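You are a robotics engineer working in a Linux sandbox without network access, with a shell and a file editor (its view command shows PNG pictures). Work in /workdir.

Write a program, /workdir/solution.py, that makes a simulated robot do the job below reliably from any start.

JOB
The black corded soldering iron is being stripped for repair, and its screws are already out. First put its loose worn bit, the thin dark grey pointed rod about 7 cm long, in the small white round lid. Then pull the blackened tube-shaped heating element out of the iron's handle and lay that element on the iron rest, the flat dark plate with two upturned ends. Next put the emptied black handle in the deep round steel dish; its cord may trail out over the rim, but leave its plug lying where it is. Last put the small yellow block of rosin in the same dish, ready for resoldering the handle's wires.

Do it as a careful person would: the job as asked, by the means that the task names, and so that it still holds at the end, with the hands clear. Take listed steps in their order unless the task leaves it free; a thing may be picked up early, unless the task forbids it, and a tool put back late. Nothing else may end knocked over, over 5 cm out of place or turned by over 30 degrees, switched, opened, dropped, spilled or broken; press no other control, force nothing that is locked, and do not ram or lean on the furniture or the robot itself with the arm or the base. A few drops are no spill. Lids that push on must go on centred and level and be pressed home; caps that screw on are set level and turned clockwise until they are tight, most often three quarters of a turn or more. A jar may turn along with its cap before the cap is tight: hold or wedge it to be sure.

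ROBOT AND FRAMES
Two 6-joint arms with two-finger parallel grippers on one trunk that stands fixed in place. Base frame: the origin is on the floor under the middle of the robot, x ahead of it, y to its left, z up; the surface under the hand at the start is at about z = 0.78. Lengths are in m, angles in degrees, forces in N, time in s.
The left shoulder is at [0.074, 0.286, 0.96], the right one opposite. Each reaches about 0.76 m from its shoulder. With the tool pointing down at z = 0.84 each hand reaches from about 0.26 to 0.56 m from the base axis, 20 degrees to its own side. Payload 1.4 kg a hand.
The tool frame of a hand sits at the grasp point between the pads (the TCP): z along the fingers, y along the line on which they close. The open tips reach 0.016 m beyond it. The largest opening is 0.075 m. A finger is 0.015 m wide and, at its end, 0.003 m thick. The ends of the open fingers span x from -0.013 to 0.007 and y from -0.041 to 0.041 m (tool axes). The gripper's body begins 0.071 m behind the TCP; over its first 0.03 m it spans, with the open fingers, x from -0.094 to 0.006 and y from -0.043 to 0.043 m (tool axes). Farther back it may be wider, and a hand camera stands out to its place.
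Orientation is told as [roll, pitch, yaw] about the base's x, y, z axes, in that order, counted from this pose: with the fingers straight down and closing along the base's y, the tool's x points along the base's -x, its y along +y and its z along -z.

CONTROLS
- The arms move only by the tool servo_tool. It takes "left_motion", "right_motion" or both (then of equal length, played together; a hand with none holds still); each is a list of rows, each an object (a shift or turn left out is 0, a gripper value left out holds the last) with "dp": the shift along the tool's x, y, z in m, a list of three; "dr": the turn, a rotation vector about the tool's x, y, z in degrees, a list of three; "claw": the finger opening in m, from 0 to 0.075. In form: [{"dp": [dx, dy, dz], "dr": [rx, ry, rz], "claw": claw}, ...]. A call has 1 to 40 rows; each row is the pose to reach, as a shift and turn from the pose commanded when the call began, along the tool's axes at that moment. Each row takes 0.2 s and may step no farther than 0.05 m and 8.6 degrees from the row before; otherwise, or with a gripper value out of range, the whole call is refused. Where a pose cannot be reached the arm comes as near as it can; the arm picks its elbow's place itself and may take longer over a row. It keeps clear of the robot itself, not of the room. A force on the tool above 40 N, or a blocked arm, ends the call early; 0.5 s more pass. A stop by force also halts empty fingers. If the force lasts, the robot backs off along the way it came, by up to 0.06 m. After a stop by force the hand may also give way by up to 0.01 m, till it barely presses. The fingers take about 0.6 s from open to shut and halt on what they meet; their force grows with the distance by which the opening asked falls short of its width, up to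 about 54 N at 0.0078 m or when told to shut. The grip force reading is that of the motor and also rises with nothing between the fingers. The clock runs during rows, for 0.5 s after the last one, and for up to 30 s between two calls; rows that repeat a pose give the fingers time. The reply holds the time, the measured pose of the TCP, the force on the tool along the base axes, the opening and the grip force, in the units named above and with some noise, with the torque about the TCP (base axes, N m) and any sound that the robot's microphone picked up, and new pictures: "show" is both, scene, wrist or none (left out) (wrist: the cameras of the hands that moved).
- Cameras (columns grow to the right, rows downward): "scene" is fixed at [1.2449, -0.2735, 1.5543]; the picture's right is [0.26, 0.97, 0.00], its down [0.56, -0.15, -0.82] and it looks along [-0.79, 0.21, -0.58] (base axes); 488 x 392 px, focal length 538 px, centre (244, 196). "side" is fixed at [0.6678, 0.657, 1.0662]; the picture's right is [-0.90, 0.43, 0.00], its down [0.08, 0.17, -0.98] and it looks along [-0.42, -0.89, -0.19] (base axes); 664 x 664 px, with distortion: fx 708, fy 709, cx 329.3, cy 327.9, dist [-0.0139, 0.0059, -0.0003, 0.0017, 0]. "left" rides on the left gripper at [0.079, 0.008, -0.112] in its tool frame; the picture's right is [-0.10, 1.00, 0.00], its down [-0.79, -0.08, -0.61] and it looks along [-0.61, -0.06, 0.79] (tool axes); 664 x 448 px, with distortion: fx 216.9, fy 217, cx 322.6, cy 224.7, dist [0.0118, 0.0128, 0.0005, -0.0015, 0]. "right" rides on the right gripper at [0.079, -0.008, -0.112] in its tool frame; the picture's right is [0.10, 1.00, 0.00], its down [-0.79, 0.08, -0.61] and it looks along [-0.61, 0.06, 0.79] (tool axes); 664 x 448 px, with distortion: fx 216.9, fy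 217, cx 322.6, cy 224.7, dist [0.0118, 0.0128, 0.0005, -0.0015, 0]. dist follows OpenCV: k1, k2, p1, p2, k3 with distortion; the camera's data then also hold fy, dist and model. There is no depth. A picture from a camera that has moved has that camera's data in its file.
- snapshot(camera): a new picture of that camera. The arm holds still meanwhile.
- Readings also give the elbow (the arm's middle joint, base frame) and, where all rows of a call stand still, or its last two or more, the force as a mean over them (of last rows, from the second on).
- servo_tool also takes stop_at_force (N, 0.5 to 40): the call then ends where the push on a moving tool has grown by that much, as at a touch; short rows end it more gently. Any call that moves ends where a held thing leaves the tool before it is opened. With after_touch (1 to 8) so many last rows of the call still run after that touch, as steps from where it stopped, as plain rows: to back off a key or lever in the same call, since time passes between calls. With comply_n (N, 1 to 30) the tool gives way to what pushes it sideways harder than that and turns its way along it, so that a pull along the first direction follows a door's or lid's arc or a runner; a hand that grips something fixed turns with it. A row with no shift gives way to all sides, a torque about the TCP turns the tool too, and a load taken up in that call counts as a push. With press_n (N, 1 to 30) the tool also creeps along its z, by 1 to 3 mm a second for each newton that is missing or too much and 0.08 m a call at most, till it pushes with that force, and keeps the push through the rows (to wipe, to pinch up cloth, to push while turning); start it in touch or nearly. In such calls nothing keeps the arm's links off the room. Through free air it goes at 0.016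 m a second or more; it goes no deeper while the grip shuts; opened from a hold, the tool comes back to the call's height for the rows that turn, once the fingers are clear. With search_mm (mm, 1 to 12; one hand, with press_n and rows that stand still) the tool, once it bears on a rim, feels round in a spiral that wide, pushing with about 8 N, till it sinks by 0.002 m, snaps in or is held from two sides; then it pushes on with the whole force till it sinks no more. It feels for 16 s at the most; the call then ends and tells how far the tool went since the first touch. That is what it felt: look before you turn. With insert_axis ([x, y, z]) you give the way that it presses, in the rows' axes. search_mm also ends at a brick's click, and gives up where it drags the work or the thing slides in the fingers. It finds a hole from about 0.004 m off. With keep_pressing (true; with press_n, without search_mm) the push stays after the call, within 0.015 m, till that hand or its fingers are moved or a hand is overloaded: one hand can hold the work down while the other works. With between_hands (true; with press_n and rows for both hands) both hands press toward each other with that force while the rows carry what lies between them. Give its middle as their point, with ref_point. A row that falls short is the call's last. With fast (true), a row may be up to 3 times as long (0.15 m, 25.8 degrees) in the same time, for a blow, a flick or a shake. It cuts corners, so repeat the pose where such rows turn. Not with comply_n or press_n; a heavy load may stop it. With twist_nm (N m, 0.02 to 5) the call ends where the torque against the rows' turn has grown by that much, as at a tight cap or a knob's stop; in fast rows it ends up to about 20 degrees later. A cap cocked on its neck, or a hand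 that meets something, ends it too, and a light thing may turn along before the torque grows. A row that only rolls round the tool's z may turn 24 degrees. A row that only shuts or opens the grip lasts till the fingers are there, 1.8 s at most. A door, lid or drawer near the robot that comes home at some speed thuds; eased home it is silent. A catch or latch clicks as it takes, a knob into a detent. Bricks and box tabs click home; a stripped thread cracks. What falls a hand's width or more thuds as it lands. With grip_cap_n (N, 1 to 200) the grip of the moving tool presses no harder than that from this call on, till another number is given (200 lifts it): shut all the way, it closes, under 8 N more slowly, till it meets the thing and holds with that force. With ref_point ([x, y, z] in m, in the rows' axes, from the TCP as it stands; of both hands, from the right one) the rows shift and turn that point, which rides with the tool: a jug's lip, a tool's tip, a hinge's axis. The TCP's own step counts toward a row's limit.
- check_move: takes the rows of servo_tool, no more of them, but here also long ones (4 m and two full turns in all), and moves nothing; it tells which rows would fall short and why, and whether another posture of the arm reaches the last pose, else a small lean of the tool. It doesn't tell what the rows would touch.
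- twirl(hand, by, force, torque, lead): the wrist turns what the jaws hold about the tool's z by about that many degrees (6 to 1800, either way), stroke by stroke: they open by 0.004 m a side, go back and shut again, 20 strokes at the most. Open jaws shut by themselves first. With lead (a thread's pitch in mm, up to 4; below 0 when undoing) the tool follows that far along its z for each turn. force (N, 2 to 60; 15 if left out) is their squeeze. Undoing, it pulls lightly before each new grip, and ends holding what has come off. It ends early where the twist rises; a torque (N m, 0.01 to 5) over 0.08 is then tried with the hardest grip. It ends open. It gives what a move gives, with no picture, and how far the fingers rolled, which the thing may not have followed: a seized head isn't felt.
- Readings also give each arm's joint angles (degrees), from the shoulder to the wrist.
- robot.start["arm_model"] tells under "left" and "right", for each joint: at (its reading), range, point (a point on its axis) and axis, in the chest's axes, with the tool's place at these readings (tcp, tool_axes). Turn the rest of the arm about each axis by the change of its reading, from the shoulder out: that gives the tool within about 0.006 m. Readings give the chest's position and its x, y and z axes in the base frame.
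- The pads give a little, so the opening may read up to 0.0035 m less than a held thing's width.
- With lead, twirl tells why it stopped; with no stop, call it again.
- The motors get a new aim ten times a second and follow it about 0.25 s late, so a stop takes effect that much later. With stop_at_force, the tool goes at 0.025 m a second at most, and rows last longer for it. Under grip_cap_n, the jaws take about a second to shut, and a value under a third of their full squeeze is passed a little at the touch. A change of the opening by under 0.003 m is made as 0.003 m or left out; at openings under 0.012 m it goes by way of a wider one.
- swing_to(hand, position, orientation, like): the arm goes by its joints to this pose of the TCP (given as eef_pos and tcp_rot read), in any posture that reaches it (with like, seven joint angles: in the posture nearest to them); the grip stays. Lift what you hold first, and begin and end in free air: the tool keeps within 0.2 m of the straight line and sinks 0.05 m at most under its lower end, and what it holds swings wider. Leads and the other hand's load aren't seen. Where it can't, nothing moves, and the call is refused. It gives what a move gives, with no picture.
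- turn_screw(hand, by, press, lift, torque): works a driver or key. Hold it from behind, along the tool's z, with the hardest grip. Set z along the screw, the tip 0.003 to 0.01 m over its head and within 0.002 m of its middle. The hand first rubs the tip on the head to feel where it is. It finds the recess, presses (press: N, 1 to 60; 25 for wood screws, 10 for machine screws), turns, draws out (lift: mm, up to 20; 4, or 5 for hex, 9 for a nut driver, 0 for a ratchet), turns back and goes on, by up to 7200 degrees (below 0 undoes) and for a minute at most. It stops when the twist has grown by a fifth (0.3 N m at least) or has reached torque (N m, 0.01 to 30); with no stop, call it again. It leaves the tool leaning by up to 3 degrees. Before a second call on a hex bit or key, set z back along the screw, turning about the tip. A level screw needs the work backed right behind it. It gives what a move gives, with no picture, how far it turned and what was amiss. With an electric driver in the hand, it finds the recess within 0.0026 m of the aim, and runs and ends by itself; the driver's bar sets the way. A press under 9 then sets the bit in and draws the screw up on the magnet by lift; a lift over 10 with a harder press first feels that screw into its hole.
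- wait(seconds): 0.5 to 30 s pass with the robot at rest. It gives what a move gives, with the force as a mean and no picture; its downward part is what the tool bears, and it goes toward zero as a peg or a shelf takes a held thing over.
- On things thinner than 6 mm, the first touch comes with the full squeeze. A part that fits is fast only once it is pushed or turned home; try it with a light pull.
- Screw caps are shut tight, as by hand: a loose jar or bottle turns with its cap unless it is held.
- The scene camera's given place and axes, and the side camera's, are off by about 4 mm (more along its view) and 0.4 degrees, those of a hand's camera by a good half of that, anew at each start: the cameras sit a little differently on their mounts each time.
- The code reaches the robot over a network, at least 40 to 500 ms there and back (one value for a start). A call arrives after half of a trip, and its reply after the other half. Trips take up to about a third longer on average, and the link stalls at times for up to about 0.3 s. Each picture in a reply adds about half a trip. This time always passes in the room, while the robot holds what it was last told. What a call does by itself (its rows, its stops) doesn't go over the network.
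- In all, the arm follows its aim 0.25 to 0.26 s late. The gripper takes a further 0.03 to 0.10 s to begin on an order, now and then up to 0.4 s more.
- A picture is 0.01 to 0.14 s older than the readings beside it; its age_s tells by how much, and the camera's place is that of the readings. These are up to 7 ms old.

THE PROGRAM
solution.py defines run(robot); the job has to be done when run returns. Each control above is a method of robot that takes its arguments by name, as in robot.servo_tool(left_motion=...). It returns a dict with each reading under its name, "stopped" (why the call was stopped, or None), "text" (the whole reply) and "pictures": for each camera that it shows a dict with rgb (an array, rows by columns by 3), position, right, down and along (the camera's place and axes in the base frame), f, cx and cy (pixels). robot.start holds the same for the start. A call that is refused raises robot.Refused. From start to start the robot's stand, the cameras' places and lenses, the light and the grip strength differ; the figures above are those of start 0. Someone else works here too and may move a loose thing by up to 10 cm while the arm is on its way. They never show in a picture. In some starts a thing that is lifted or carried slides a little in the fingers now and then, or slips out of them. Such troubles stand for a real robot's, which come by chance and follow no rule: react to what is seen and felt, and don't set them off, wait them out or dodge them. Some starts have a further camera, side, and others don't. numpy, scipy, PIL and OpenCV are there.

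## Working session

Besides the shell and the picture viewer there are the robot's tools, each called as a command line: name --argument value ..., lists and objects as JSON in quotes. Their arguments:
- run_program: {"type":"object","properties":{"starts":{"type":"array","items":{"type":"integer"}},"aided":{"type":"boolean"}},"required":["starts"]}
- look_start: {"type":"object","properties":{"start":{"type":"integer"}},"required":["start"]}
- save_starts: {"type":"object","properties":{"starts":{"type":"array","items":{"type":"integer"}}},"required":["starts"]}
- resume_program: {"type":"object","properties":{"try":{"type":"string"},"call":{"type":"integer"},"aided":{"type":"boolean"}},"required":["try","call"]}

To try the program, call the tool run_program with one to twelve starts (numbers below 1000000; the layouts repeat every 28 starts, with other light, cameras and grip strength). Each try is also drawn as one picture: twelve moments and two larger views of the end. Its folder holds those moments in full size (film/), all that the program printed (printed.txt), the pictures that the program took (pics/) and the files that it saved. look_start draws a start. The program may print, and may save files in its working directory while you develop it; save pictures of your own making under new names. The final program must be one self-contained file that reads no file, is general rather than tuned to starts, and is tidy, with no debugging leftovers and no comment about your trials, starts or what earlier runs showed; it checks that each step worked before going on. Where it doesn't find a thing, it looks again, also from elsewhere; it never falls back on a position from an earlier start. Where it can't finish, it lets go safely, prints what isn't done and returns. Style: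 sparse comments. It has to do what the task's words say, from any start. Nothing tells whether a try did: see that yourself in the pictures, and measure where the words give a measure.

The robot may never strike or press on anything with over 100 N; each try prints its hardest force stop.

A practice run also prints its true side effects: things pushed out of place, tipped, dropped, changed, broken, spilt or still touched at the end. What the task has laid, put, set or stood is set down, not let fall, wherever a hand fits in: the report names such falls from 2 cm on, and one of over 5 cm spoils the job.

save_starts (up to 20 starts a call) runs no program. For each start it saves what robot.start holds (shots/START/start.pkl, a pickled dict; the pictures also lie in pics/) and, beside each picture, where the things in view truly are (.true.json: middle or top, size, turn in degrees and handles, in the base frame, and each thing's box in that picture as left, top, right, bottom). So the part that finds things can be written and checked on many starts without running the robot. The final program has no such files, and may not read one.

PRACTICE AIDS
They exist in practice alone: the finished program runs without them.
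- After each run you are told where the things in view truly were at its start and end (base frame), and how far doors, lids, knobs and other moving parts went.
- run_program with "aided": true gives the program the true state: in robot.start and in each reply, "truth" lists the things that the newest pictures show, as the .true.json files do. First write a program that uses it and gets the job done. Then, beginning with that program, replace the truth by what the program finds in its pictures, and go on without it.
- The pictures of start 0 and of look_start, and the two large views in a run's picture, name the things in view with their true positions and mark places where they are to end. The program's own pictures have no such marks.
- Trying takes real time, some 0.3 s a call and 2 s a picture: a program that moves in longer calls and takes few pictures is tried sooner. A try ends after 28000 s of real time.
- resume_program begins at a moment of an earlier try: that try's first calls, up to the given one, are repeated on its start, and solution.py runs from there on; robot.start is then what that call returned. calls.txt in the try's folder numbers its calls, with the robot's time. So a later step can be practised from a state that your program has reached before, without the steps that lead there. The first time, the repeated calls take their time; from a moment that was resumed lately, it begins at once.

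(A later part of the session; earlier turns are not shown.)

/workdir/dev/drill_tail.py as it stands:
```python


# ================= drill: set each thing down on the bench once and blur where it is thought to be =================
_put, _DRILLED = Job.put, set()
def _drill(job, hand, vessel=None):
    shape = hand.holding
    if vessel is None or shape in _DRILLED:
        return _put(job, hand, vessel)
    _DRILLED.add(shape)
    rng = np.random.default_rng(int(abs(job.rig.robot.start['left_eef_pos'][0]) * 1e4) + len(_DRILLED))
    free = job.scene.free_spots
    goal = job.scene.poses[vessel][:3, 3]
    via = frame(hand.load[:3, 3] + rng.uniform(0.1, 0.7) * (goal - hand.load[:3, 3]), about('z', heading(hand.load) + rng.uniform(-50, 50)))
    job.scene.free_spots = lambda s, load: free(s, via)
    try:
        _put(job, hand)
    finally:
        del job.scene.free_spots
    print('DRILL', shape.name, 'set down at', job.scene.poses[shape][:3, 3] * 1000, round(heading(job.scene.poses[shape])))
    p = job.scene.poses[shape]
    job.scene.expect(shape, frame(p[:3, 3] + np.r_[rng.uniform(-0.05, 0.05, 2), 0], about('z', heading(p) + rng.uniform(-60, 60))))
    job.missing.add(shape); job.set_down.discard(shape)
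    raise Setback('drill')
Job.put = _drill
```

View /workdir/runs/011_start25/film.png

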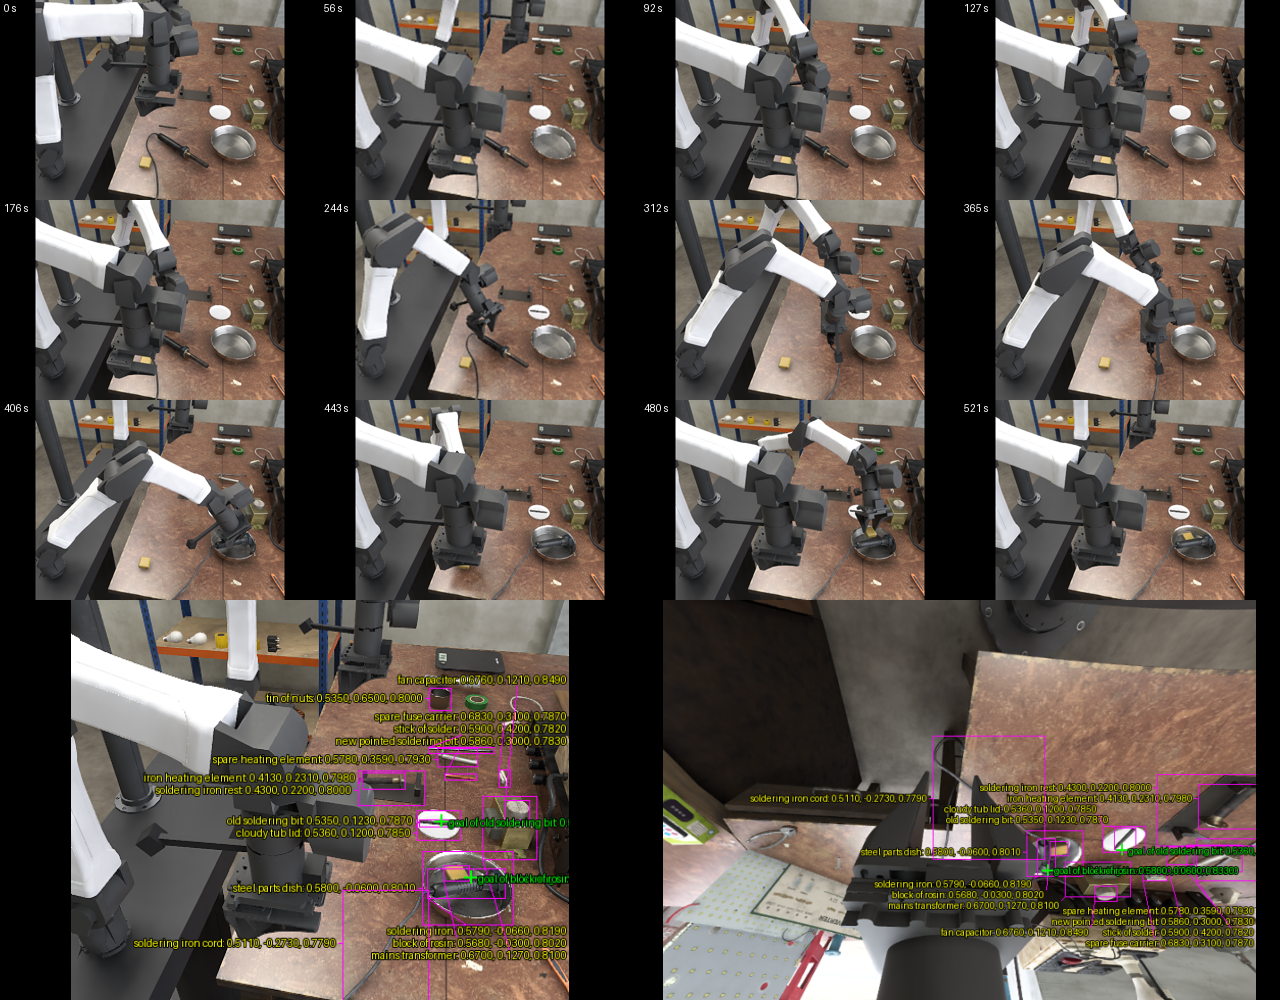

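```bash
cd /workdir; ls; ls dev dev/src; wc -l dev/src/*.py; cat dev/lib.py; cat dev/build.py
```

```text
dev
pics
runs
shots
solution.py
start0
dev:
build.py
c1.py
debug_tail.py
drill_tail.py
e1.py
e1.txt
e10.py
e11.py
e12.py
e2.py
e2_006_start0.pkl
e2_006_start2.pkl
e2a.txt
e3.py
e3a.txt
e3b.txt
e4.py
e5.py
e6.py
e7.py
e8.pkl
e8.py
e9.py
f1.py
f2.py
lib.py
m1.png
m2.png
mont.py
o1.py
o2.py
o3.py
p1.py
p2.py
poses3.pkl
s1.py
src
src_007
src_008
src_old
sub.py
summ.py
summ.txt
summ2.py
t1.py
t2.py
t3.py
t4.py
t5.py
t6.py
t7.py
tile.py
v.py
v2.py
zoom.py

dev/src:
a_base.py
b_view.py
c_shapes.py
d_rig.py
e_plan.py
f_scene.py
g_job.py
  187 dev/src/a_base.py
  195 dev/src/b_view.py
  246 dev/src/c_shapes.py
  282 dev/src/d_rig.py
  134 dev/src/e_plan.py
  169 dev/src/f_scene.py
  370 dev/src/g_job.py
 1583 total
import glob,pickle,json,time,sys
for f in sorted(glob.glob('/workdir/dev/src/*.py')): exec(compile(open(f).read(),f,'exec'))
np.set_printoptions(suppress=True,linewidth=220,legacy='1.25',precision=4)
def start(s): return pickle.load(open(f'/workdir/shots/{s}/start.pkl','rb'))
def truth(s):
    T={}
    for f in glob.glob(f'/workdir/shots/{s%4}/pics/*.true.json'):
        for t in json.load(open(f))['things']: T[t['name']]=t
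    return T
def draw(view,items,K=3,size=(480,360),centre=None,gamma=0.7):
    c=view.project((items[0][1][:3,3] if centre is None else centre)[None])[0]
    A=np.array([[K,0,size[0]/2-K*c[0]],[0,K,size[1]/2-K*c[1]]])
    im=cv2.warpAffine((255*(view.rgb[:,:,::-1]/255)**gamma).astype('u1'),A,size,flags=cv2.INTER_CUBIC)
    for shape,pose in items:
        P,N=outline(view.project,shape.solids(pose),len(shape.parts),6/K)
        for u in view.project(P)@A[:,:2].T+A[:,2]:
            cv2.circle(im,(int(round(u[0])),int(round(u[1]))),1,(0,255,0),-1)
    return im
def sheet(ims,cols,out='/workdir/dev/m1.png'):
    h=max(i.shape[0] for i in ims); w=max(i.shape[1] for i in ims)
    M=np.zeros((h*((len(ims)+cols-1)//cols),w*cols,3),np.uint8)
    for k,i in enumerate(ims): M[k//cols*h:k//cols*h+i.shape[0],k%cols*w:k%cols*w+i.shape[1]]=i
    cv2.imwrite(out,M)
def label(im,t):
    cv2.putText(im,str(t),(4,16),0,0.5,(0,0,0),3); cv2.putText(im,str(t),(4,16),0,0.5,(0,255,255),1); return im
SH={s.name:s for s in (BIT,IRON,HANDLE,ELEMENT,ROSIN,LID,DISH,REST)}
class Run:
    def __init__(self,tag):
        self.dir=sorted(glob.glob(f'/workdir/runs/{tag}*'))[0]
        self.log,self.recs=pickle.load(open(self.dir+'/log.pkl','rb'))
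        files=sorted(glob.glob(self.dir+'/pics/*.png'),key=lambda f:int(f.split('/')[-1].split('_')[0]))
        self.pics={(0,c):(p,f'{self.dir}/pics/000_{c}.png') for c,p in self.log[0][2]['pictures'].items()}
        files=[f for f in files if not f.split('/')[-1].startswith('000_')]
        n=0; self.calls={}
        for name,k,r in self.log[1:]:
            if name=='state': continue
            n+=1; self.calls[n]=(name,k,r)
            for c,p in (r.get('pictures') or {}).items():
                f=next(f for f in files if f.endswith(c+'.png')); files.remove(f); self.pics[(n,c)]=(p,f)
        self.states={k:r for name,k,r in self.log if name=='state'}
    def picture(self,n,c):
        p,f=self.pics[(n,c)]; return {**p,'rgb':cv2.imread(f)[:,:,::-1].copy()}
    def view(self,n,c=None):
        r=next(r for r in self.recs if r['n']==n and c in (None,r['camera']))
        v=View(r['camera'],self.picture(n,r['camera'])); v.pose=r['pose']; v.n=n; v.hands=r['hands']; v.located=r.get('located')
        if not hasattr(self,'hands'):
            st={**self.log[0][2],'pictures':{c:self.picture(0,c) for c in SIDES}}; self.hands={h:Hand(h,st) for h in SIDES}
        for h,H in self.hands.items():
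            H.read(next((self.calls[m][2] for m in range(n,0,-1) if 'left_eef_pos' in self.calls[m][2]),self.log[0][2])); H.rest=twist_between(H.chain.forward(H.q)[0][0],r['hands'][h][0])
        v.clear=1-v.cover([s for H in self.hands.values() for s in H.solids(H.name!=v.camera)],5)
        held=self.states[min([k for k in self.states if k>=n] or [max(self.states)])]['held']
        v.clear_for={SH[k]:v.clear for k in held}
        v.clear=v.clear&(1-v.cover([s for k,p in held.items() for s in SH[k].solids(p)],4))
        return v
    def looks(self):
        """(n, views, state) of each observation"""
        ks=sorted(self.states)
        for a,b in zip(ks,ks[1:]):
            yield b,[(r['n'],r['camera']) for r in self.recs if a<r['n']<=b],self.states[b]
    def state(self,n):
        k=min([k for k in self.states if k>=n] or [max(self.states)]); s=self.states[k]; return {**s['poses'],**s['held']},s['truth']
    def numbers(self,cams=('left','right','side','scene')): return [r['n'] for r in self.recs if r['camera'] in cams and r['n']>0]
def zoomed(view,shape,pose,size=(480,360),fill=0.7,extra=(),gamma=0.7):
    ext=np.ptp(view.project(np.concatenate(shape.solids(pose))),axis=0); K=float(np.clip(fill*min(size[0]/ext[0],size[1]/ext[1]),0.6,8))
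    return label(draw(view,[(shape,pose),*extra],K,size,gamma=gamma),f'{view.n} {view.camera} x{K:.1f}')

NAMES={'bit': 'old soldering bit', 'iron': 'soldering iron', 'handle': 'soldering iron', 'element': 'iron heating element',
          'rosin': 'block of rosin', 'lid': 'cloudy tub lid', 'dish': 'steel parts dish', 'rest': 'soldering iron rest'}
import glob, sys
text = ''.join(open(f).read() for f in sorted(glob.glob('/workdir/dev/src/*.py')))
if 'final' not in sys.argv: text += open('/workdir/dev/debug_tail.py').read()
if 'drill' in sys.argv: text += open('/workdir/dev/drill_tail.py').read()
if 'noside' in sys.argv: text += """
_init = _Proxy.__init__
def _noside(self, robot):
    _init(self, robot); self.start = {**self.start, 'pictures': {c: p for c, p in self.start['pictures'].items() if c != 'side'}}
_Proxy.__init__ = _noside
"""
open('/workdir/solution.py', 'w').write(text)
print(text.count('\n'), 'lines')
```

```bash
cd /workdir; cat dev/src/a_base.py dev/src/b_view.py
```

```text
"""Strip a soldering iron: bit to the lid, element to the rest, handle and rosin to the dish.

The hand cameras are located from the grain of the bench, which also gives the true pose of each
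hand. Things are found by fitting their outlines, and are looked at again before and after each move.
"""
import collections
import dataclasses
import functools
import itertools
import operator

import cv2
import numpy as np
from scipy.ndimage import maximum_filter1d, uniform_filter1d
from scipy.spatial import ConvexHull, cKDTree
from scipy.spatial.transform import Rotation

BENCH = 0.78
PLATFORM_FRONT, PLATFORM_TOP = 0.162, 0.9
UP = np.array([0.0, 0.0, 1.0])
DOWN_TOOL = np.diag([-1.0, 1.0, -1.0])
SIDES = {"left": 1, "right": -1}
FULL_OPEN = 0.075
TIP_CORNERS = np.array([[0.005, 0.0, 0.016], [-0.0055, 0.0, 0.016]])
COST, SCORE = operator.itemgetter(0), operator.itemgetter(1)


class Setback(Exception):
    """A step did not work out and may be tried again."""


# ---------------------------------------------------------------- geometry

def turn(vector):
    return Rotation.from_rotvec(vector).as_matrix()


def turn_of(matrix):
    return Rotation.from_matrix(matrix).as_rotvec()


def about(axis, degrees):
    return turn(np.eye(3)["xyz".index(axis)] * np.radians(degrees))


def frame(position=(0, 0, 0), rotation=np.eye(3)):
    pose = np.eye(4)
    pose[:3, :3], pose[:3, 3] = rotation, position
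    return pose


def frame_of_axes(position, axes):
    u, _, v = np.linalg.svd(np.array(axes, float).T)
    return frame(position, u @ v)


def inverse(pose):
    return frame(-pose[:3, :3].T @ pose[:3, 3], pose[:3, :3].T)


def moved(pose, points):
    """Points carried by a pose, or by each pose of a stack."""
    return np.asarray(points) @ np.swapaxes(pose[..., :3, :3], -1, -2) + (pose[:, None, :3, 3] if pose.ndim > 2 else pose[:3, 3])


def shifted(pose, by):
    pose = pose.copy()
    pose[..., :3, 3] += by
    return pose


def nudged(pose, twist):
    return frame(pose[:3, 3] + twist[:3], turn(twist[3:]) @ pose[:3, :3])


def twist_between(a, b):
    return np.r_[b[:3, 3] - a[:3, 3], turn_of(b[:3, :3] @ a[:3, :3].T)]


def apart(a, b):
    """Distance in metres and angle in degrees between two poses."""
    twist = twist_between(a, b)
    return np.linalg.norm(twist[:3]), np.degrees(np.linalg.norm(twist[3:]))


def differ(a, b, distance, degrees):
    return bool((np.array(apart(a, b)) > (distance, degrees)).any())


def flat_gap(a, b):
    return np.linalg.norm(a[..., :2, 3] - b[..., :2, 3], axis=-1)


def heading(pose):
    return np.degrees(np.arctan2(pose[1, 0], pose[0, 0]))


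def skew(v):
    return np.cross(np.eye(3), np.asarray(v)[..., None, :])


def tool_pose(position, yaw=0.0, lean=0.0):
    """Fingers down, leaning forward by `lean` towards the heading `yaw`."""
    return frame(position, about("z", yaw) @ about("y", -lean) @ DOWN_TOOL)


def box(xs, ys, zs):
    return np.array(list(itertools.product(xs, ys, zs)), float)


def hand_parts(opening):
    """Convex pieces of a gripper in its tool frame, fingers first."""
    blade = [(0.007, 0.016, 0.003), (-0.005, 0.016, 0.003), (-0.05, -0.035, 0.012),
             (0.009, -0.058, 0.028), (-0.05, -0.058, 0.028)]
    heel = [(-0.05, -0.035, 0.012), (-0.092, -0.05, 0.02), (-0.092, -0.07, 0.028),
            (0.009, -0.07, 0.028), (0.009, -0.056, 0.028)]
    parts = [np.array([[x, side * (opening / 2 + y), z] for x, z, thick in corners for y in (0, thick)])
             for corners in (blade, heel) for side in (1, -1)]
    return parts + [box((-0.094, 0.009), (-0.047, 0.047), (-0.06, -0.088)),
                    box((-0.09, -0.012), (-0.03, 0.03), (-0.08, -0.2))]


CAMERA_PARTS = [box((-0.015, 0.08), (-0.01, 0.01), (-0.117, -0.127)),
                box((0.072, 0.103), (-0.02, 0.02), (-0.107, -0.139))]


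class Chain:
    """Kinematics of one arm, for many poses at a time."""

    JOINTS = [0, 1, 3, 4, 5, 6]

    def __init__(self, model, reading):
        chest = frame_of_axes(reading["chest position"], reading["chest axes"])
        pick = lambda key: np.array(model[key], float)[self.JOINTS]
        self.at, self.range = np.radians(pick("at")), np.radians(pick("range"))
        self.points = moved(chest, pick("point"))
        self.axes = pick("axis") @ chest[:3, :3].T
        self.axes /= np.linalg.norm(self.axes, axis=1)[:, None]
        self.tool = chest @ frame_of_axes(model["tcp"], model["tool_axes"])

    def forward(self, q):
        """Tool poses, Jacobians and the points and axes of the joints."""
        q = np.atleast_2d(q)
        pose = np.tile(np.eye(4), (len(q), 1, 1))
        points, axes = [], []
        for i, (point, axis) in enumerate(zip(self.points, self.axes)):
            points.append(pose[:, :3, :3] @ point + pose[:, :3, 3])
            axes.append(pose[:, :3, :3] @ axis)
            step = np.tile(np.eye(4), (len(q), 1, 1))
            step[:, :3, :3] = turn(np.outer(q[:, i] - self.at[i], axis))
            step[:, :3, 3] = point - step[:, :3, :3] @ point
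            pose = pose @ step
        pose = pose @ self.tool
        points, axes = np.stack(points, 1), np.stack(axes, 1)
        jacobian = np.concatenate([np.cross(axes, pose[:, None, :3, 3] - points), axes], 2)
        return pose, jacobian.transpose(0, 2, 1), points, axes

    def guess(self, poses):
        reach = poses[:, :2, 3] - self.points[0, :2]
        bearing = np.arctan2(reach[:, 1], reach[:, 0])
        yaw = np.arctan2(-poses[:, 0, 1], poses[:, 1, 1])
        q = np.tile(np.radians([0, 20, 95, 50, 90, 0]), (len(poses), 1))
        q[:, 0] = bearing * np.sign(self.axes[0, 2])
        q[:, 5] = ((bearing - yaw + np.pi) % (2 * np.pi) - np.pi) * np.sign(self.axes[0, 2])
        return q

    def solve(self, poses, seed=None):
        """Joint angles for the poses, regardless of their limits, and whether each pose is met."""
        poses = np.reshape(poses, (-1, 4, 4))
        q = self.guess(poses) if seed is None else np.array(np.broadcast_to(seed, (len(poses), 6)))
        for _ in range(20):
            now, jacobian, _, _ = self.forward(q)
            error = np.c_[poses[:, :3, 3] - now[:, :3, 3],
                          turn_of(poses[:, :3, :3] @ now[:, :3, :3].transpose(0, 2, 1))]
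            met = np.abs(error).max(1) < 1e-4
            if met.all():
                break
            back = jacobian.transpose(0, 2, 1)
            step = np.linalg.solve(back @ jacobian + 1e-5 * np.eye(6), back @ error[..., None])[..., 0]
            q += step / np.maximum(1, np.abs(step).max(1, keepdims=True) / 0.4)
        return q, met

    def margin(self, q):
        """Degrees left to the nearest joint limit; a nearly straight elbow counts as one."""
        low = self.range[:, 0].copy()
        low[2] = np.radians(22)
        return np.degrees(np.minimum(q - low, self.range[:, 1] - q).min(-1))


# ---------------------------------------------------------------- pictures and the bench's grain

MAP_ORIGIN = np.array([0.10, -0.52])
MAP_SIZE = (752, 1184)
MAP_STEP = 0.001
CELL = 8


def map_points(index, height=0.0):
    xy = MAP_ORIGIN + np.asarray(index) * MAP_STEP
    return np.concatenate([xy, np.full(xy.shape[:-1] + (1,), BENCH + height)], -1)


def blur(image, sigma):
    return cv2.GaussianBlur(image, (0, 0), sigma)


def disc(radius):
    return cv2.getStructuringElement(cv2.MORPH_ELLIPSE, (2 * radius + 1,) * 2)


def sample(image, pixels, border=0.0):
    """Bilinear look-up at an array of (column, row) positions."""
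    flat = np.clip(pixels, -9, 9000).astype(np.float32).reshape(-1, 2)
    count = len(flat)
    grid = np.resize(flat, (count // 1024 + 1, 1024, 2))
    values = cv2.remap(image, grid, None, cv2.INTER_LINEAR, borderValue=border)
    return values.reshape((-1,) + image.shape[2:])[:count].reshape(pixels.shape[:-1] + image.shape[2:])


class View:
    """One picture, with the pose of its camera as told and as found."""

    def __init__(self, camera, picture):
        self.camera, self.picture = camera, picture
        self.rgb = np.ascontiguousarray(picture["rgb"])
        self.focal = np.array([picture["f"], picture.get("fy", picture["f"])])
        self.centre = np.array([picture["cx"], picture["cy"]]) - 0.5
        self.dist = np.array(picture.get("dist", np.zeros(5)), float)
        self.told = frame_of_axes(picture["position"], [picture[k] for k in ("right", "down", "along")])
        self.pose = self.told.copy()
        self.clear = np.ones(self.rgb.shape[:2], np.uint8)
        self.clear_for = {}
        self.located, self.joints = False, None

    def log_colour(self):
        return np.log(blur(self.rgb.astype(np.float32), 0.6) + 15)

    def pixels(self, local):
        x, y = np.moveaxis(local[..., :2] / np.maximum(local[..., 2:], 1e-3), -1, 0)
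        k1, k2, p1, p2, k3 = self.dist
        r2 = np.minimum(x * x + y * y, 6)
        gain = 1 + r2 * (k1 + r2 * (k2 + r2 * k3))
        bent = np.stack([x * gain + 2 * p1 * x * y + p2 * (r2 + 2 * x * x),
                         y * gain + 2 * p2 * x * y + p1 * (r2 + 2 * y * y)], -1)
        return np.clip(bent * self.focal + self.centre, -5000, 5000)

    def local(self, points):
        return (points - self.pose[:3, 3]) @ self.pose[:3, :3]

    def project(self, points):
        return self.pixels(self.local(points))

    def cover(self, parts, margin=0):
        """Mask of the pixels that convex parts (points in the base frame) cover."""
        mask = np.zeros(self.clear.shape, np.uint8)
        for part in parts:
            local = self.local(part)
            if local[:, 2].min() < 0.02:
                pairs = np.array(list(itertools.combinations(local, 2)))
                local = np.concatenate([pairs[:, 0] + t * (pairs[:, 1] - pairs[:, 0]) for t in np.linspace(0, 1, 9)])
                local = local[local[:, 2] > 0.02]
            if len(local) > 2:
                cv2.fillConvexPoly(mask, cv2.convexHull(np.round(self.pixels(local)).astype(np.int32)), 1)
        return cv2.dilate(mask, disc(margin)) if margin else mask

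    def plan_view(self, height=0.0, shrink=1):
        """Pixel positions of the map's points at a height over the bench, and the pixels a millimetre there."""
        rows, columns = (np.arange(n // CELL) * CELL + (CELL - 1) / 2 for n in MAP_SIZE)
        local = self.local(map_points(np.stack(np.meshgrid(rows, columns, indexing="ij"), -1), height))
        pixels = self.pixels(local).astype(np.float32)
        slope = np.stack([np.gradient(pixels, axis=0), np.gradient(pixels, axis=1)], -1) / CELL
        size, area = (slope ** 2).sum((2, 3)), np.abs(np.linalg.det(slope))
        detail = np.sqrt(np.maximum(size - np.sqrt(np.maximum(size ** 2 - 4 * area ** 2, 0)), 0) / 2)
        detail[local[..., 2] < 0.01] = 0
        return cv2.resize(pixels, (MAP_SIZE[1] // shrink, MAP_SIZE[0] // shrink)), detail

    def rectify(self):
        """Lay the grain of the bench out flat, as the present pose sees it."""
        pixels, self.detail = self.plan_view()
        r, g, b = np.moveaxis(blur(self.rgb.astype(np.float32), 1.5) + 8, -1, 0)
        light = (r + g + b) / 3
        bench = (light > 50) & (light < 255) & ((2 * r > 1.08 * (g + b)) | (light > 150)) & (g - b < 0.25 * light)
        bench = cv2.erode(bench.astype(np.uint8) & self.clear, disc(2))
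        seen = cv2.remap(bench, pixels, None, cv2.INTER_NEAREST) * (cv2.resize(self.detail, MAP_SIZE[::-1]) > 0.22)
        seen = seen.astype(np.float32)
        grey = cv2.remap(np.log(self.rgb[..., :2].astype(np.float32).mean(2) + 20), pixels, None, cv2.INTER_CUBIC)
        mean = lambda image, sigma: blur(image * seen, sigma) / (blur(seen, sigma) + 1e-6)
        grain = (mean(grey, 1) - mean(grey, 4)) * seen
        self.grain = (np.clip(grain / (np.sqrt(mean(grain ** 2, 6)) + 0.004), -2.5, 2.5) * 50 + 128.5).astype(np.uint8)
        self.seen = cv2.resize(seen, self.detail.shape[::-1], interpolation=cv2.INTER_AREA)
        self.rectified_at = self.pose.copy()

    def on_bench(self, rays):
        """Where rays meet the bench, and how that changes with the camera's pose."""
        way = rays @ self.pose[:3, :3].T
        reach = way * ((BENCH - self.pose[2, 3]) / way[:, 2:])
        flatten = np.concatenate([np.tile(np.eye(2), (len(way), 1, 1)), -(way[:, :2] / way[:, 2:])[..., None]], 2)
        return self.pose[:2, 3] + reach[:, :2], np.concatenate([flatten, -flatten @ skew(reach)], 2)


class Link:
    """Spots of the bench's grain that two views share."""

    HALF = 16

    def __init__(self, a, b, reach):
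        self.a, self.b = a, b
        shared = cv2.blur(a.seen, (4, 4)) * cv2.blur(b.seen, (4, 4)) > 0.55
        stride = int(np.clip(np.sqrt(shared.sum() / 130), 1, 4))
        spots = np.argwhere(shared[::stride, ::stride]) * stride * CELL
        pairs = np.array([p for p in (self.match(i, j, reach) for i, j in spots) if p]).reshape(-1, 4)
        self.count = 0
        if len(pairs) < 16:
            return
        _, agree = cv2.findHomography(pairs[:, :2].copy(), pairs[:, 2:].copy(), cv2.RANSAC, 1.2 + reach / 35)
        if agree is None or agree.sum() < max(16, 0.3 * len(pairs)):
            return
        pairs = pairs[agree[:, 0] > 0]
        self.count = len(pairs)
        self.rays_a = moved(inverse(a.rectified_at), map_points(pairs[:, :2]))
        self.rays_b = moved(inverse(b.rectified_at), map_points(pairs[:, 2:]))
        cells = tuple((pairs[:, :2] // CELL).astype(int).T)
        coarse = [0.2 / np.maximum(v.detail[cells], 0.2) for v in (a, b)]
        self.sigma = MAP_STEP * np.sqrt(0.06 + coarse[0] ** 2 + coarse[1] ** 2) / self.heights()

    def heights(self):
        return self.a.pose[2, 3] + self.b.pose[2, 3] - 2 * BENCH

    def match(self, i, j, reach):
        half = self.HALF
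        if not (half <= i < MAP_SIZE[0] - half and half <= j < MAP_SIZE[1] - half):
            return None
        top, left = max(i - half - reach, 0), max(j - half - reach, 0)
        c = cv2.matchTemplate(self.b.grain[top:i + half + reach + 1, left:j + half + reach + 1],
                              self.a.grain[i - half:i + half + 1, j - half:j + half + 1], cv2.TM_CCOEFF_NORMED)
        _, best, _, (v, u) = cv2.minMaxLoc(c)
        if best < 0.4 or not (0 < u < c.shape[0] - 1 and 0 < v < c.shape[1] - 1):
            return None
        c = c[u - 1:u + 2, v - 1:v + 2]
        cross = (c[0, 0] + c[2, 2] - c[0, 2] - c[2, 0]) / 4
        bend = np.array([[c[0, 1] + c[2, 1] - 2 * best, cross], [cross, c[1, 0] + c[1, 2] - 2 * best]])
        if np.linalg.eigvalsh(bend)[1] > -0.012:
            return None
        du, dv = -np.linalg.solve(bend, [(c[2, 1] - c[0, 1]) / 2, (c[1, 2] - c[1, 0]) / 2])
        return i, j, top + half + u + du, left + half + v + dv

    def equations(self, robust):
        """Weighted misfits and their Jacobian by both poses; they do not change with the map's scale."""
        (at_a, by_a), (at_b, by_b) = self.a.on_bench(self.rays_a), self.b.on_bench(self.rays_b)
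        misfit, jacobian = at_a - at_b, np.concatenate([by_a, -by_b], 2)
        jacobian[:, :, [2, 8]] -= misfit[..., None] / self.heights()
        weight = 1 / (self.sigma * self.heights())
        if robust:
            weight = weight / np.sqrt(1 + (misfit ** 2).sum(1) * weight ** 2 / 4)
        return (misfit * weight[:, None]).ravel(), (jacobian * weight[:, None, None]).reshape(-1, 12)


def adjust(views, links, prior):
    """Move the views so that their links agree; `prior` gives further misfits and their Jacobian."""
    slot = {view: 6 * i for i, view in enumerate(views)}
    size = 6 * len(views)
    for step in range(6):
        misfit, jacobian = prior(views)
        normal, pull = np.zeros((size + 6, size + 6)), np.zeros(size + 6)
        normal[:size, :size], pull[:size] = jacobian.T @ jacobian, jacobian.T @ misfit
        for link in links:
            misfit, jacobian = link.equations(robust=step > 1)
            index = np.concatenate([slot.get(v, size) + np.arange(6) for v in (link.a, link.b)])
            normal[np.ix_(index, index)] += jacobian.T @ jacobian
            pull[index] += jacobian.T @ misfit
        for view, twist in zip(views, -np.linalg.solve(normal[:size, :size], pull[:size]).reshape(-1, 6)):
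            view.pose = nudged(view.pose, twist)


def best_partners(view, others, count):
    shared = lambda o: (o.seen * view.seen * np.minimum(np.minimum(o.detail, view.detail), 0.8) ** 2).sum()
    return sorted((o for o in others if o is not view), key=shared, reverse=True)[:count]


def link_up(view, partners, reach):
    return [link for link in (Link(view, other, reach) for other in partners) if link.count]
```

```bash
cd /workdir; cat dev/src/c_shapes.py
```

```text
# ---------------------------------------------------------------- outlines

def turned_parts(*profiles, axis=0, corners=20):
    """Convex solids of revolution from (place on the axis, radius) pairs in millimetres."""
    angle = np.arange(corners) * 2 * np.pi / corners
    rings = lambda profile: np.concatenate(
        [np.c_[np.full(corners, at), radius * np.cos(angle), radius * np.sin(angle)] for at, radius in profile])
    return [np.roll(rings(profile), axis, 1) / 1000 for profile in profiles]


def round_wall(*profile, pieces=24):
    """Convex pieces of a vessel's wall from (height, radius) pairs in millimetres."""
    ray = lambda k, z, r: about("z", k * 360 / pieces) @ [r / 1000, 0, z / 1000]
    return [np.array([ray(k + j, *point) for j in (0, 1) for point in pair])
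            for k in range(pieces) for pair in zip(profile, profile[1:])]


@dataclasses.dataclass(eq=False)
class Shape:
    """Convex parts in a thing's own frame, and how the colour changes on stepping out of it."""

    name: str
    parts: list
    cue: tuple
    sure: float
    height: float = 0.0
    slope: float = 0.0
    symmetry: float = 360
    any_edge: float = 0.0
    weakest_side: float = 0.5
    unseen: list = ()
    walls: list = ()

    @property
    def body(self):
        return [*self.parts, *self.unseen]

    def solids(self, pose):
        return [moved(pose, part) for part in self.body]

    def contrast(self, step):
        value = step @ np.float32(self.cue) + self.any_edge * np.abs(step.mean(-1))
        return value / (np.abs(value) + 0.15)


def outline(project, solids, drawn, spacing):
    """Points on the joint silhouette of convex solids, with their outward normals in the picture."""
    hulls = []
    for solid in solids:
        pixels = project(solid)
        order = cv2.convexHull(pixels.astype(np.float32), returnPoints=False)[:, 0]
        edges = np.roll(pixels[order], -1, 0) - pixels[order]
        lengths = np.linalg.norm(edges, axis=1) + 1e-9
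        hulls.append((solid[order], pixels[order], np.c_[edges[:, 1], -edges[:, 0]] / lengths[:, None], lengths))
    points, normals = [], []
    for k, (corners, _, outward, lengths) in enumerate(hulls[:drawn]):
        ends = np.cumsum(lengths)
        along = np.arange(spacing / 2, ends[-1], spacing)
        i = np.searchsorted(ends, along)
        share = 1 - (ends[i] - along) / lengths[i]
        on_edge = corners[i] + share[:, None] * (np.roll(corners, -1, 0)[i] - corners[i])
        probe = project(on_edge) + outward[i]
        keep = np.ones(len(probe), bool)
        for j, (_, pixels, facing, _) in enumerate(hulls):
            if j != k:
                keep &= (probe @ facing.T - (pixels * facing).sum(1)).max(1) > 0
        points.append(on_edge[keep])
        normals.append(outward[i][keep])
    return np.concatenate(points), np.concatenate(normals)


class Edges:
    """A shape's outline in some views, the share of it that each shows, and the contrast across it."""

    STEP = 0.5
    SPAN = 2

    def __init__(self, shape, pose, views, freedom, relief):
        gains, tables = [np.zeros((0, len(freedom)))], []
        solids = shape.solids(pose)
        found, self.shown = [], {}
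        for view in views:
            if min(view.local(solid)[:, 2].min() for solid in solids) < 0.015:
                continue
            size = np.ptp(view.project(np.concatenate(solids)), axis=0).max()
            points, normals = outline(view.project, solids, len(shape.parts), np.clip(size / 45, 1.5, 5))
            pixels = view.project(points)
            keep = sample(view.clear_for.get(shape.name, view.clear).astype(np.float32), pixels) > 0.99
            if relief:
                keep &= ~relief.hides(points, view.pose[:3, 3])
            keep &= ((pixels > 4) & (pixels < np.array(view.clear.shape[::-1]) - 5)).all(1)
            if keep.any():
                self.shown[view] = keep.mean()
                points, normals, pixels = points[keep], normals[keep], pixels[keep]
                stepped = [points + 0.01 * (t[:3] + np.cross(t[3:], points - pose[:3, 3])) for t in freedom]
                gains.append(np.stack([((view.project(p) - pixels) * normals).sum(1) * 100 for p in stepped], 1))
                found.append((view, pixels, normals))
        self.gain = np.concatenate(gains)
        self.reach = int(np.clip(1.5 * np.abs(self.gain).max(initial=0), 3, 50) / self.STEP)
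        offsets = np.arange(-self.reach - self.SPAN, self.reach + self.SPAN + 1) * self.STEP
        for view, pixels, normals in found:
            colours = sample(view.log_colour, pixels[:, None] + offsets[:, None] * normals[:, None], np.nan)
            tables.append(np.nan_to_num(shape.contrast(colours[:, 2 * self.SPAN:] - colours[:, :-2 * self.SPAN])))
        self.table = np.concatenate(tables) if tables else np.zeros((0, 2 * self.reach + 1))

    def values(self, amounts):
        index = np.clip(amounts @ self.gain.T / self.STEP + self.reach, 1, 2 * self.reach - 1)
        nearest, rows = np.round(index).astype(int), np.arange(len(self.table))
        before, here, after = (self.table[rows, nearest + k] for k in (-1, 0, 1))
        part = index - nearest
        return here + part * (after - before) / 2 + (part ** 2 + 0.25) * (after + before - 2 * here) / 2

    def best(self):
        """The amounts of each freedom, from -1 to 1, that lay the outline on the most contrast."""
        rng = np.random.default_rng(0)
        best, spread = np.zeros(self.gain.shape[1]), 1.0
        for count in (700, 200, 120, 80, 80):
            tries = np.clip(best + spread * np.r_[[0 * best], rng.uniform(-1, 1, (count, len(best)))], -1, 1)
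            worth = self.values(tries).sum(1) - 0.2 * (tries ** 2).sum(1)
            best, spread = tries[worth.argmax()], spread * 0.42
        return best

    def support(self):
        """Mean contrast of the outline, and that of its weakest side."""
        if len(self.table) < 12:
            return 0.0, 0.0
        values = self.table[:, self.reach - 1:self.reach + 2].max(1)
        lean = self.gain[:, :2] / (np.linalg.norm(self.gain[:, :2], axis=1, keepdims=True) + 1e-9)
        sides = [np.maximum(sign * lean[:, k], 0) ** 4 for k in range(lean.shape[1]) for sign in (1, -1)]
        return values.mean(), min((values @ w / w.sum() for w in sides if w.sum() > 1.5), default=0.0)


def on_level(shift, degrees):
    """Freedom to slide and turn on a level support."""
    def freedom(pose):
        along = about("z", heading(pose))
        return [np.r_[along[:, k] * shift, 0, 0, 0] for k in (0, 1)] + [np.r_[0, 0, 0, UP * np.radians(degrees)]] * (degrees > 0)
    return freedom


def in_space(shift, degrees):
    """Freedom to shift any way and to swing the long axis."""
    def freedom(pose):
        return ([np.r_[pose[:3, k] * shift, 0, 0, 0] for k in range(3)]
                + [np.r_[0, 0, 0, pose[:3, k] * np.radians(degrees)] for k in (1, 2)] * (degrees > 0))
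    return freedom


def fit(shape, pose, views, freedom, relief=None, scales=(1, 0.4, 0.15)):
    """Lay a shape's outline on the pictures; gives the pose and a score from 0 to 1."""
    for scale in scales:
        twists = np.array(freedom(pose)) * scale
        edges = Edges(shape, pose, views, twists, relief)
        if len(edges.table) < 12:
            return pose, 0.0
        pose = nudged(pose, edges.best() @ twists)
    mean, weakest = Edges(shape, pose, views, np.array(freedom(pose)) * 0.01, relief).support()
    return pose, mean + shape.weakest_side * (weakest - mean)


def shown(shape, pose, views, relief):
    return Edges(shape, pose, views, np.eye(6)[:1] * 1e-4, relief).shown


def plainness(shape, pose, views, relief):
    """From 0 to 1, the last when a hand's camera has most of the outline in view, near and from above."""
    def worth(view, share):
        sight = view.pose[:3, 3] - pose[:3, 3]
        detail = view.focal[0] * sight[2] / (sight @ sight) / 1000
        return min(share / 0.55, 1) * min(detail / 0.3, 1) * (1 if view.camera in SIDES else 0.8)
    return 1 - np.prod([1 - worth(*seen) ** 2 for seen in shown(shape, pose, views, relief).items()])


def candidates(shape, views, height, near, radius, count):
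    """Likely places and headings of a shape at a height, from the edges that the views show from above."""
    shrink = 2
    field, weight = 0, 0.15
    for view in views:
        pixels, detail = view.plan_view(height, shrink)
        image = blur(cv2.remap(view.log_colour @ np.float32(shape.cue), pixels, None, cv2.INTER_LINEAR), 0.7)
        slope = cv2.Sobel(image, -1, 1, 0, scale=0.25) * 1j + cv2.Sobel(image, -1, 0, 1, scale=0.25)
        good = cv2.erode(cv2.remap(view.clear, pixels, None, cv2.INTER_NEAREST), disc(2))
        good = good * np.clip(cv2.resize(detail, good.shape[::-1]) - 0.15, 0, 0.6)
        field, weight = field + good * slope / (np.abs(slope) + 0.15), weight + good
    field = field / weight
    width = np.ptp(np.concatenate(shape.parts)[:, 1]) / (MAP_STEP * shrink)
    field = [blur(part.astype(np.float32), np.clip(width / 14, 0.3, 1.3)) for part in (field.real, field.imag)]
    rows, columns = field[0].shape
    pad = 80
    field = [np.pad(part, pad) for part in field]
    from_above = lambda points: points[:, :2] / (MAP_STEP * shrink)
    points, normals = outline(from_above, shape.parts, len(shape.parts), 1.0)
    stride = max(1, len(points) // 60)
    points, normals = from_above(points[::stride]), normals[::stride]
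    best, best_yaw = np.full((rows, columns), -1, np.float32), np.zeros((rows, columns))
    for yaw in np.arange(0, shape.symmetry, 6):
        spin = about("z", yaw)[:2, :2]
        total = np.zeros((rows, columns), np.float32)
        for (i, j), normal in zip(np.round(points @ spin.T).astype(int) + pad, normals @ spin.T):
            for part, share in zip(field, normal):
                cv2.scaleAdd(part[i:i + rows, j:j + columns], share, total, total)
        best_yaw[total > best] = yaw
        best = np.maximum(best, total)
    peaks = np.argwhere(best == cv2.dilate(best, disc(6)))
    places = map_points(peaks * shrink + (shrink - 1) / 2)[:, :2]
    wanted = (np.abs(places - WORK_MIDDLE) < WORK_HALF).all(1) & (np.linalg.norm(places - near[:2], axis=1) < radius)
    order = [k for k in np.argsort(-best[tuple(peaks.T)]) if wanted[k]][:count]
    return [(places[k], best_yaw[tuple(peaks[k])]) for k in order]


WORK_MIDDLE, WORK_HALF = np.array([0.44, 0.05]), np.array([0.28, 0.45])

DARK, YELLOW, WHITE, STEEL = (2.0, -1.0, 0.0), (0.5, -3.0, 2.5), (1.0, -1.0, -1.0), (2.0, -1.0, -1.0)

BIT_PARTS = turned_parts([(-36, 3.5), (26, 3.5), (36, 0.8)], corners=12)
HANDLE_PARTS = turned_parts([(-61, 11), (-20, 12.5), (41, 12.5)], [(41, 12.5), (51.5, 17.5)], [(51.5, 20.3), (62.5, 20.3)])
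ELEMENT_PARTS = turned_parts([(-38.5, 18), (-37, 18)], [(-37, 6.9), (46, 6.9)])
ELEMENT_STUB = turned_parts([(-46.5, 7), (-38.5, 7)])
ELEMENT_SEAT = frame([0.1013, 0, 0])
CORD_STUB = turned_parts([(-77, 3), (-61, 4.5)], corners=8)
BALL = turned_parts([(4.2 * np.cos(a), 4.2 * np.sin(a)) for a in np.radians([5, 45, 90, 135, 175])], axis=2, corners=12)[0]
ROSIN_PARTS = [(box((-0.0133, 0.0133), (-0.0153, 0.0153), (-0.0038, 0.0038))[:, None] + BALL).reshape(-1, 3)]
CORD_DROOP = [np.r_[box((-0.075,), (-0.01, 0.01), (0.003,)), box((-0.13,), (-0.045, 0.045), (-0.02, -0.01))]]
REST_HORNS = [np.r_[box((x - 0.005, x + 0.005), (0, side * 0.016), (0,)),
                    box((x - 0.005, x + 0.005), (side * 0.029, side * 0.032), (0.034,))]
              for x in (-0.058, 0.058) for side in (1, -1)]
TIP_PARTS = [np.array([[x, side * (37.8 + y), z] for x, z, thick in
                       ((5, 16, 2.5), (-5.7, 16, 2.5), (6.5, -16, 7.9), (-31.5, -16, 4)) for y in (0, thick)]) / 1000
             for side in (1, -1)]

BIT = Shape("bit", BIT_PARTS, DARK, 0.55, 0.0035)
IRON = Shape("iron", HANDLE_PARTS + [moved(ELEMENT_SEAT, ELEMENT_PARTS[1])], DARK, 0.48, 0.016, 4, unseen=CORD_STUB)
HANDLE = Shape("handle", HANDLE_PARTS, DARK, 0.43, 0.016, 4, unseen=CORD_STUB, any_edge=0.3,
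               walls=HANDLE_PARTS + CORD_STUB + CORD_DROOP)
ELEMENT = Shape("element", ELEMENT_PARTS, DARK, 0.45, 0.0135, -7.5, unseen=ELEMENT_STUB, any_edge=0.3)
ROSIN = Shape("rosin", ROSIN_PARTS, YELLOW, 0.4, 0.008, symmetry=180)
LID = Shape("lid", turned_parts([(-0.7, 43.3)], axis=2, corners=40), WHITE, 0.46, 0.01, symmetry=1, any_edge=0.3,
            walls=round_wall((-6.5, 38), (0, 42)))
DISH = Shape("dish", turned_parts([(-1, 75.4)], axis=2, corners=48), STEEL, 0.46, 0.042, symmetry=1, any_edge=0.5,
             walls=round_wall((-28, 63), (0, 73), (0, 75)))
REST = Shape("rest", [box((-0.075, 0.075), (-0.035, 0.035), (-0.002, 0))], DARK, 0.48, 0.002, symmetry=180,
             unseen=REST_HORNS, walls=REST_HORNS)
FINGERTIPS = Shape("fingertips", TIP_PARTS, (0.6, 0.4, 0.0), 0.4,
                   unseen=[box((-0.06, 0.012), (side * 0.03, side * 0.07), (-0.014, -0.06)) for side in (1, -1)])
```

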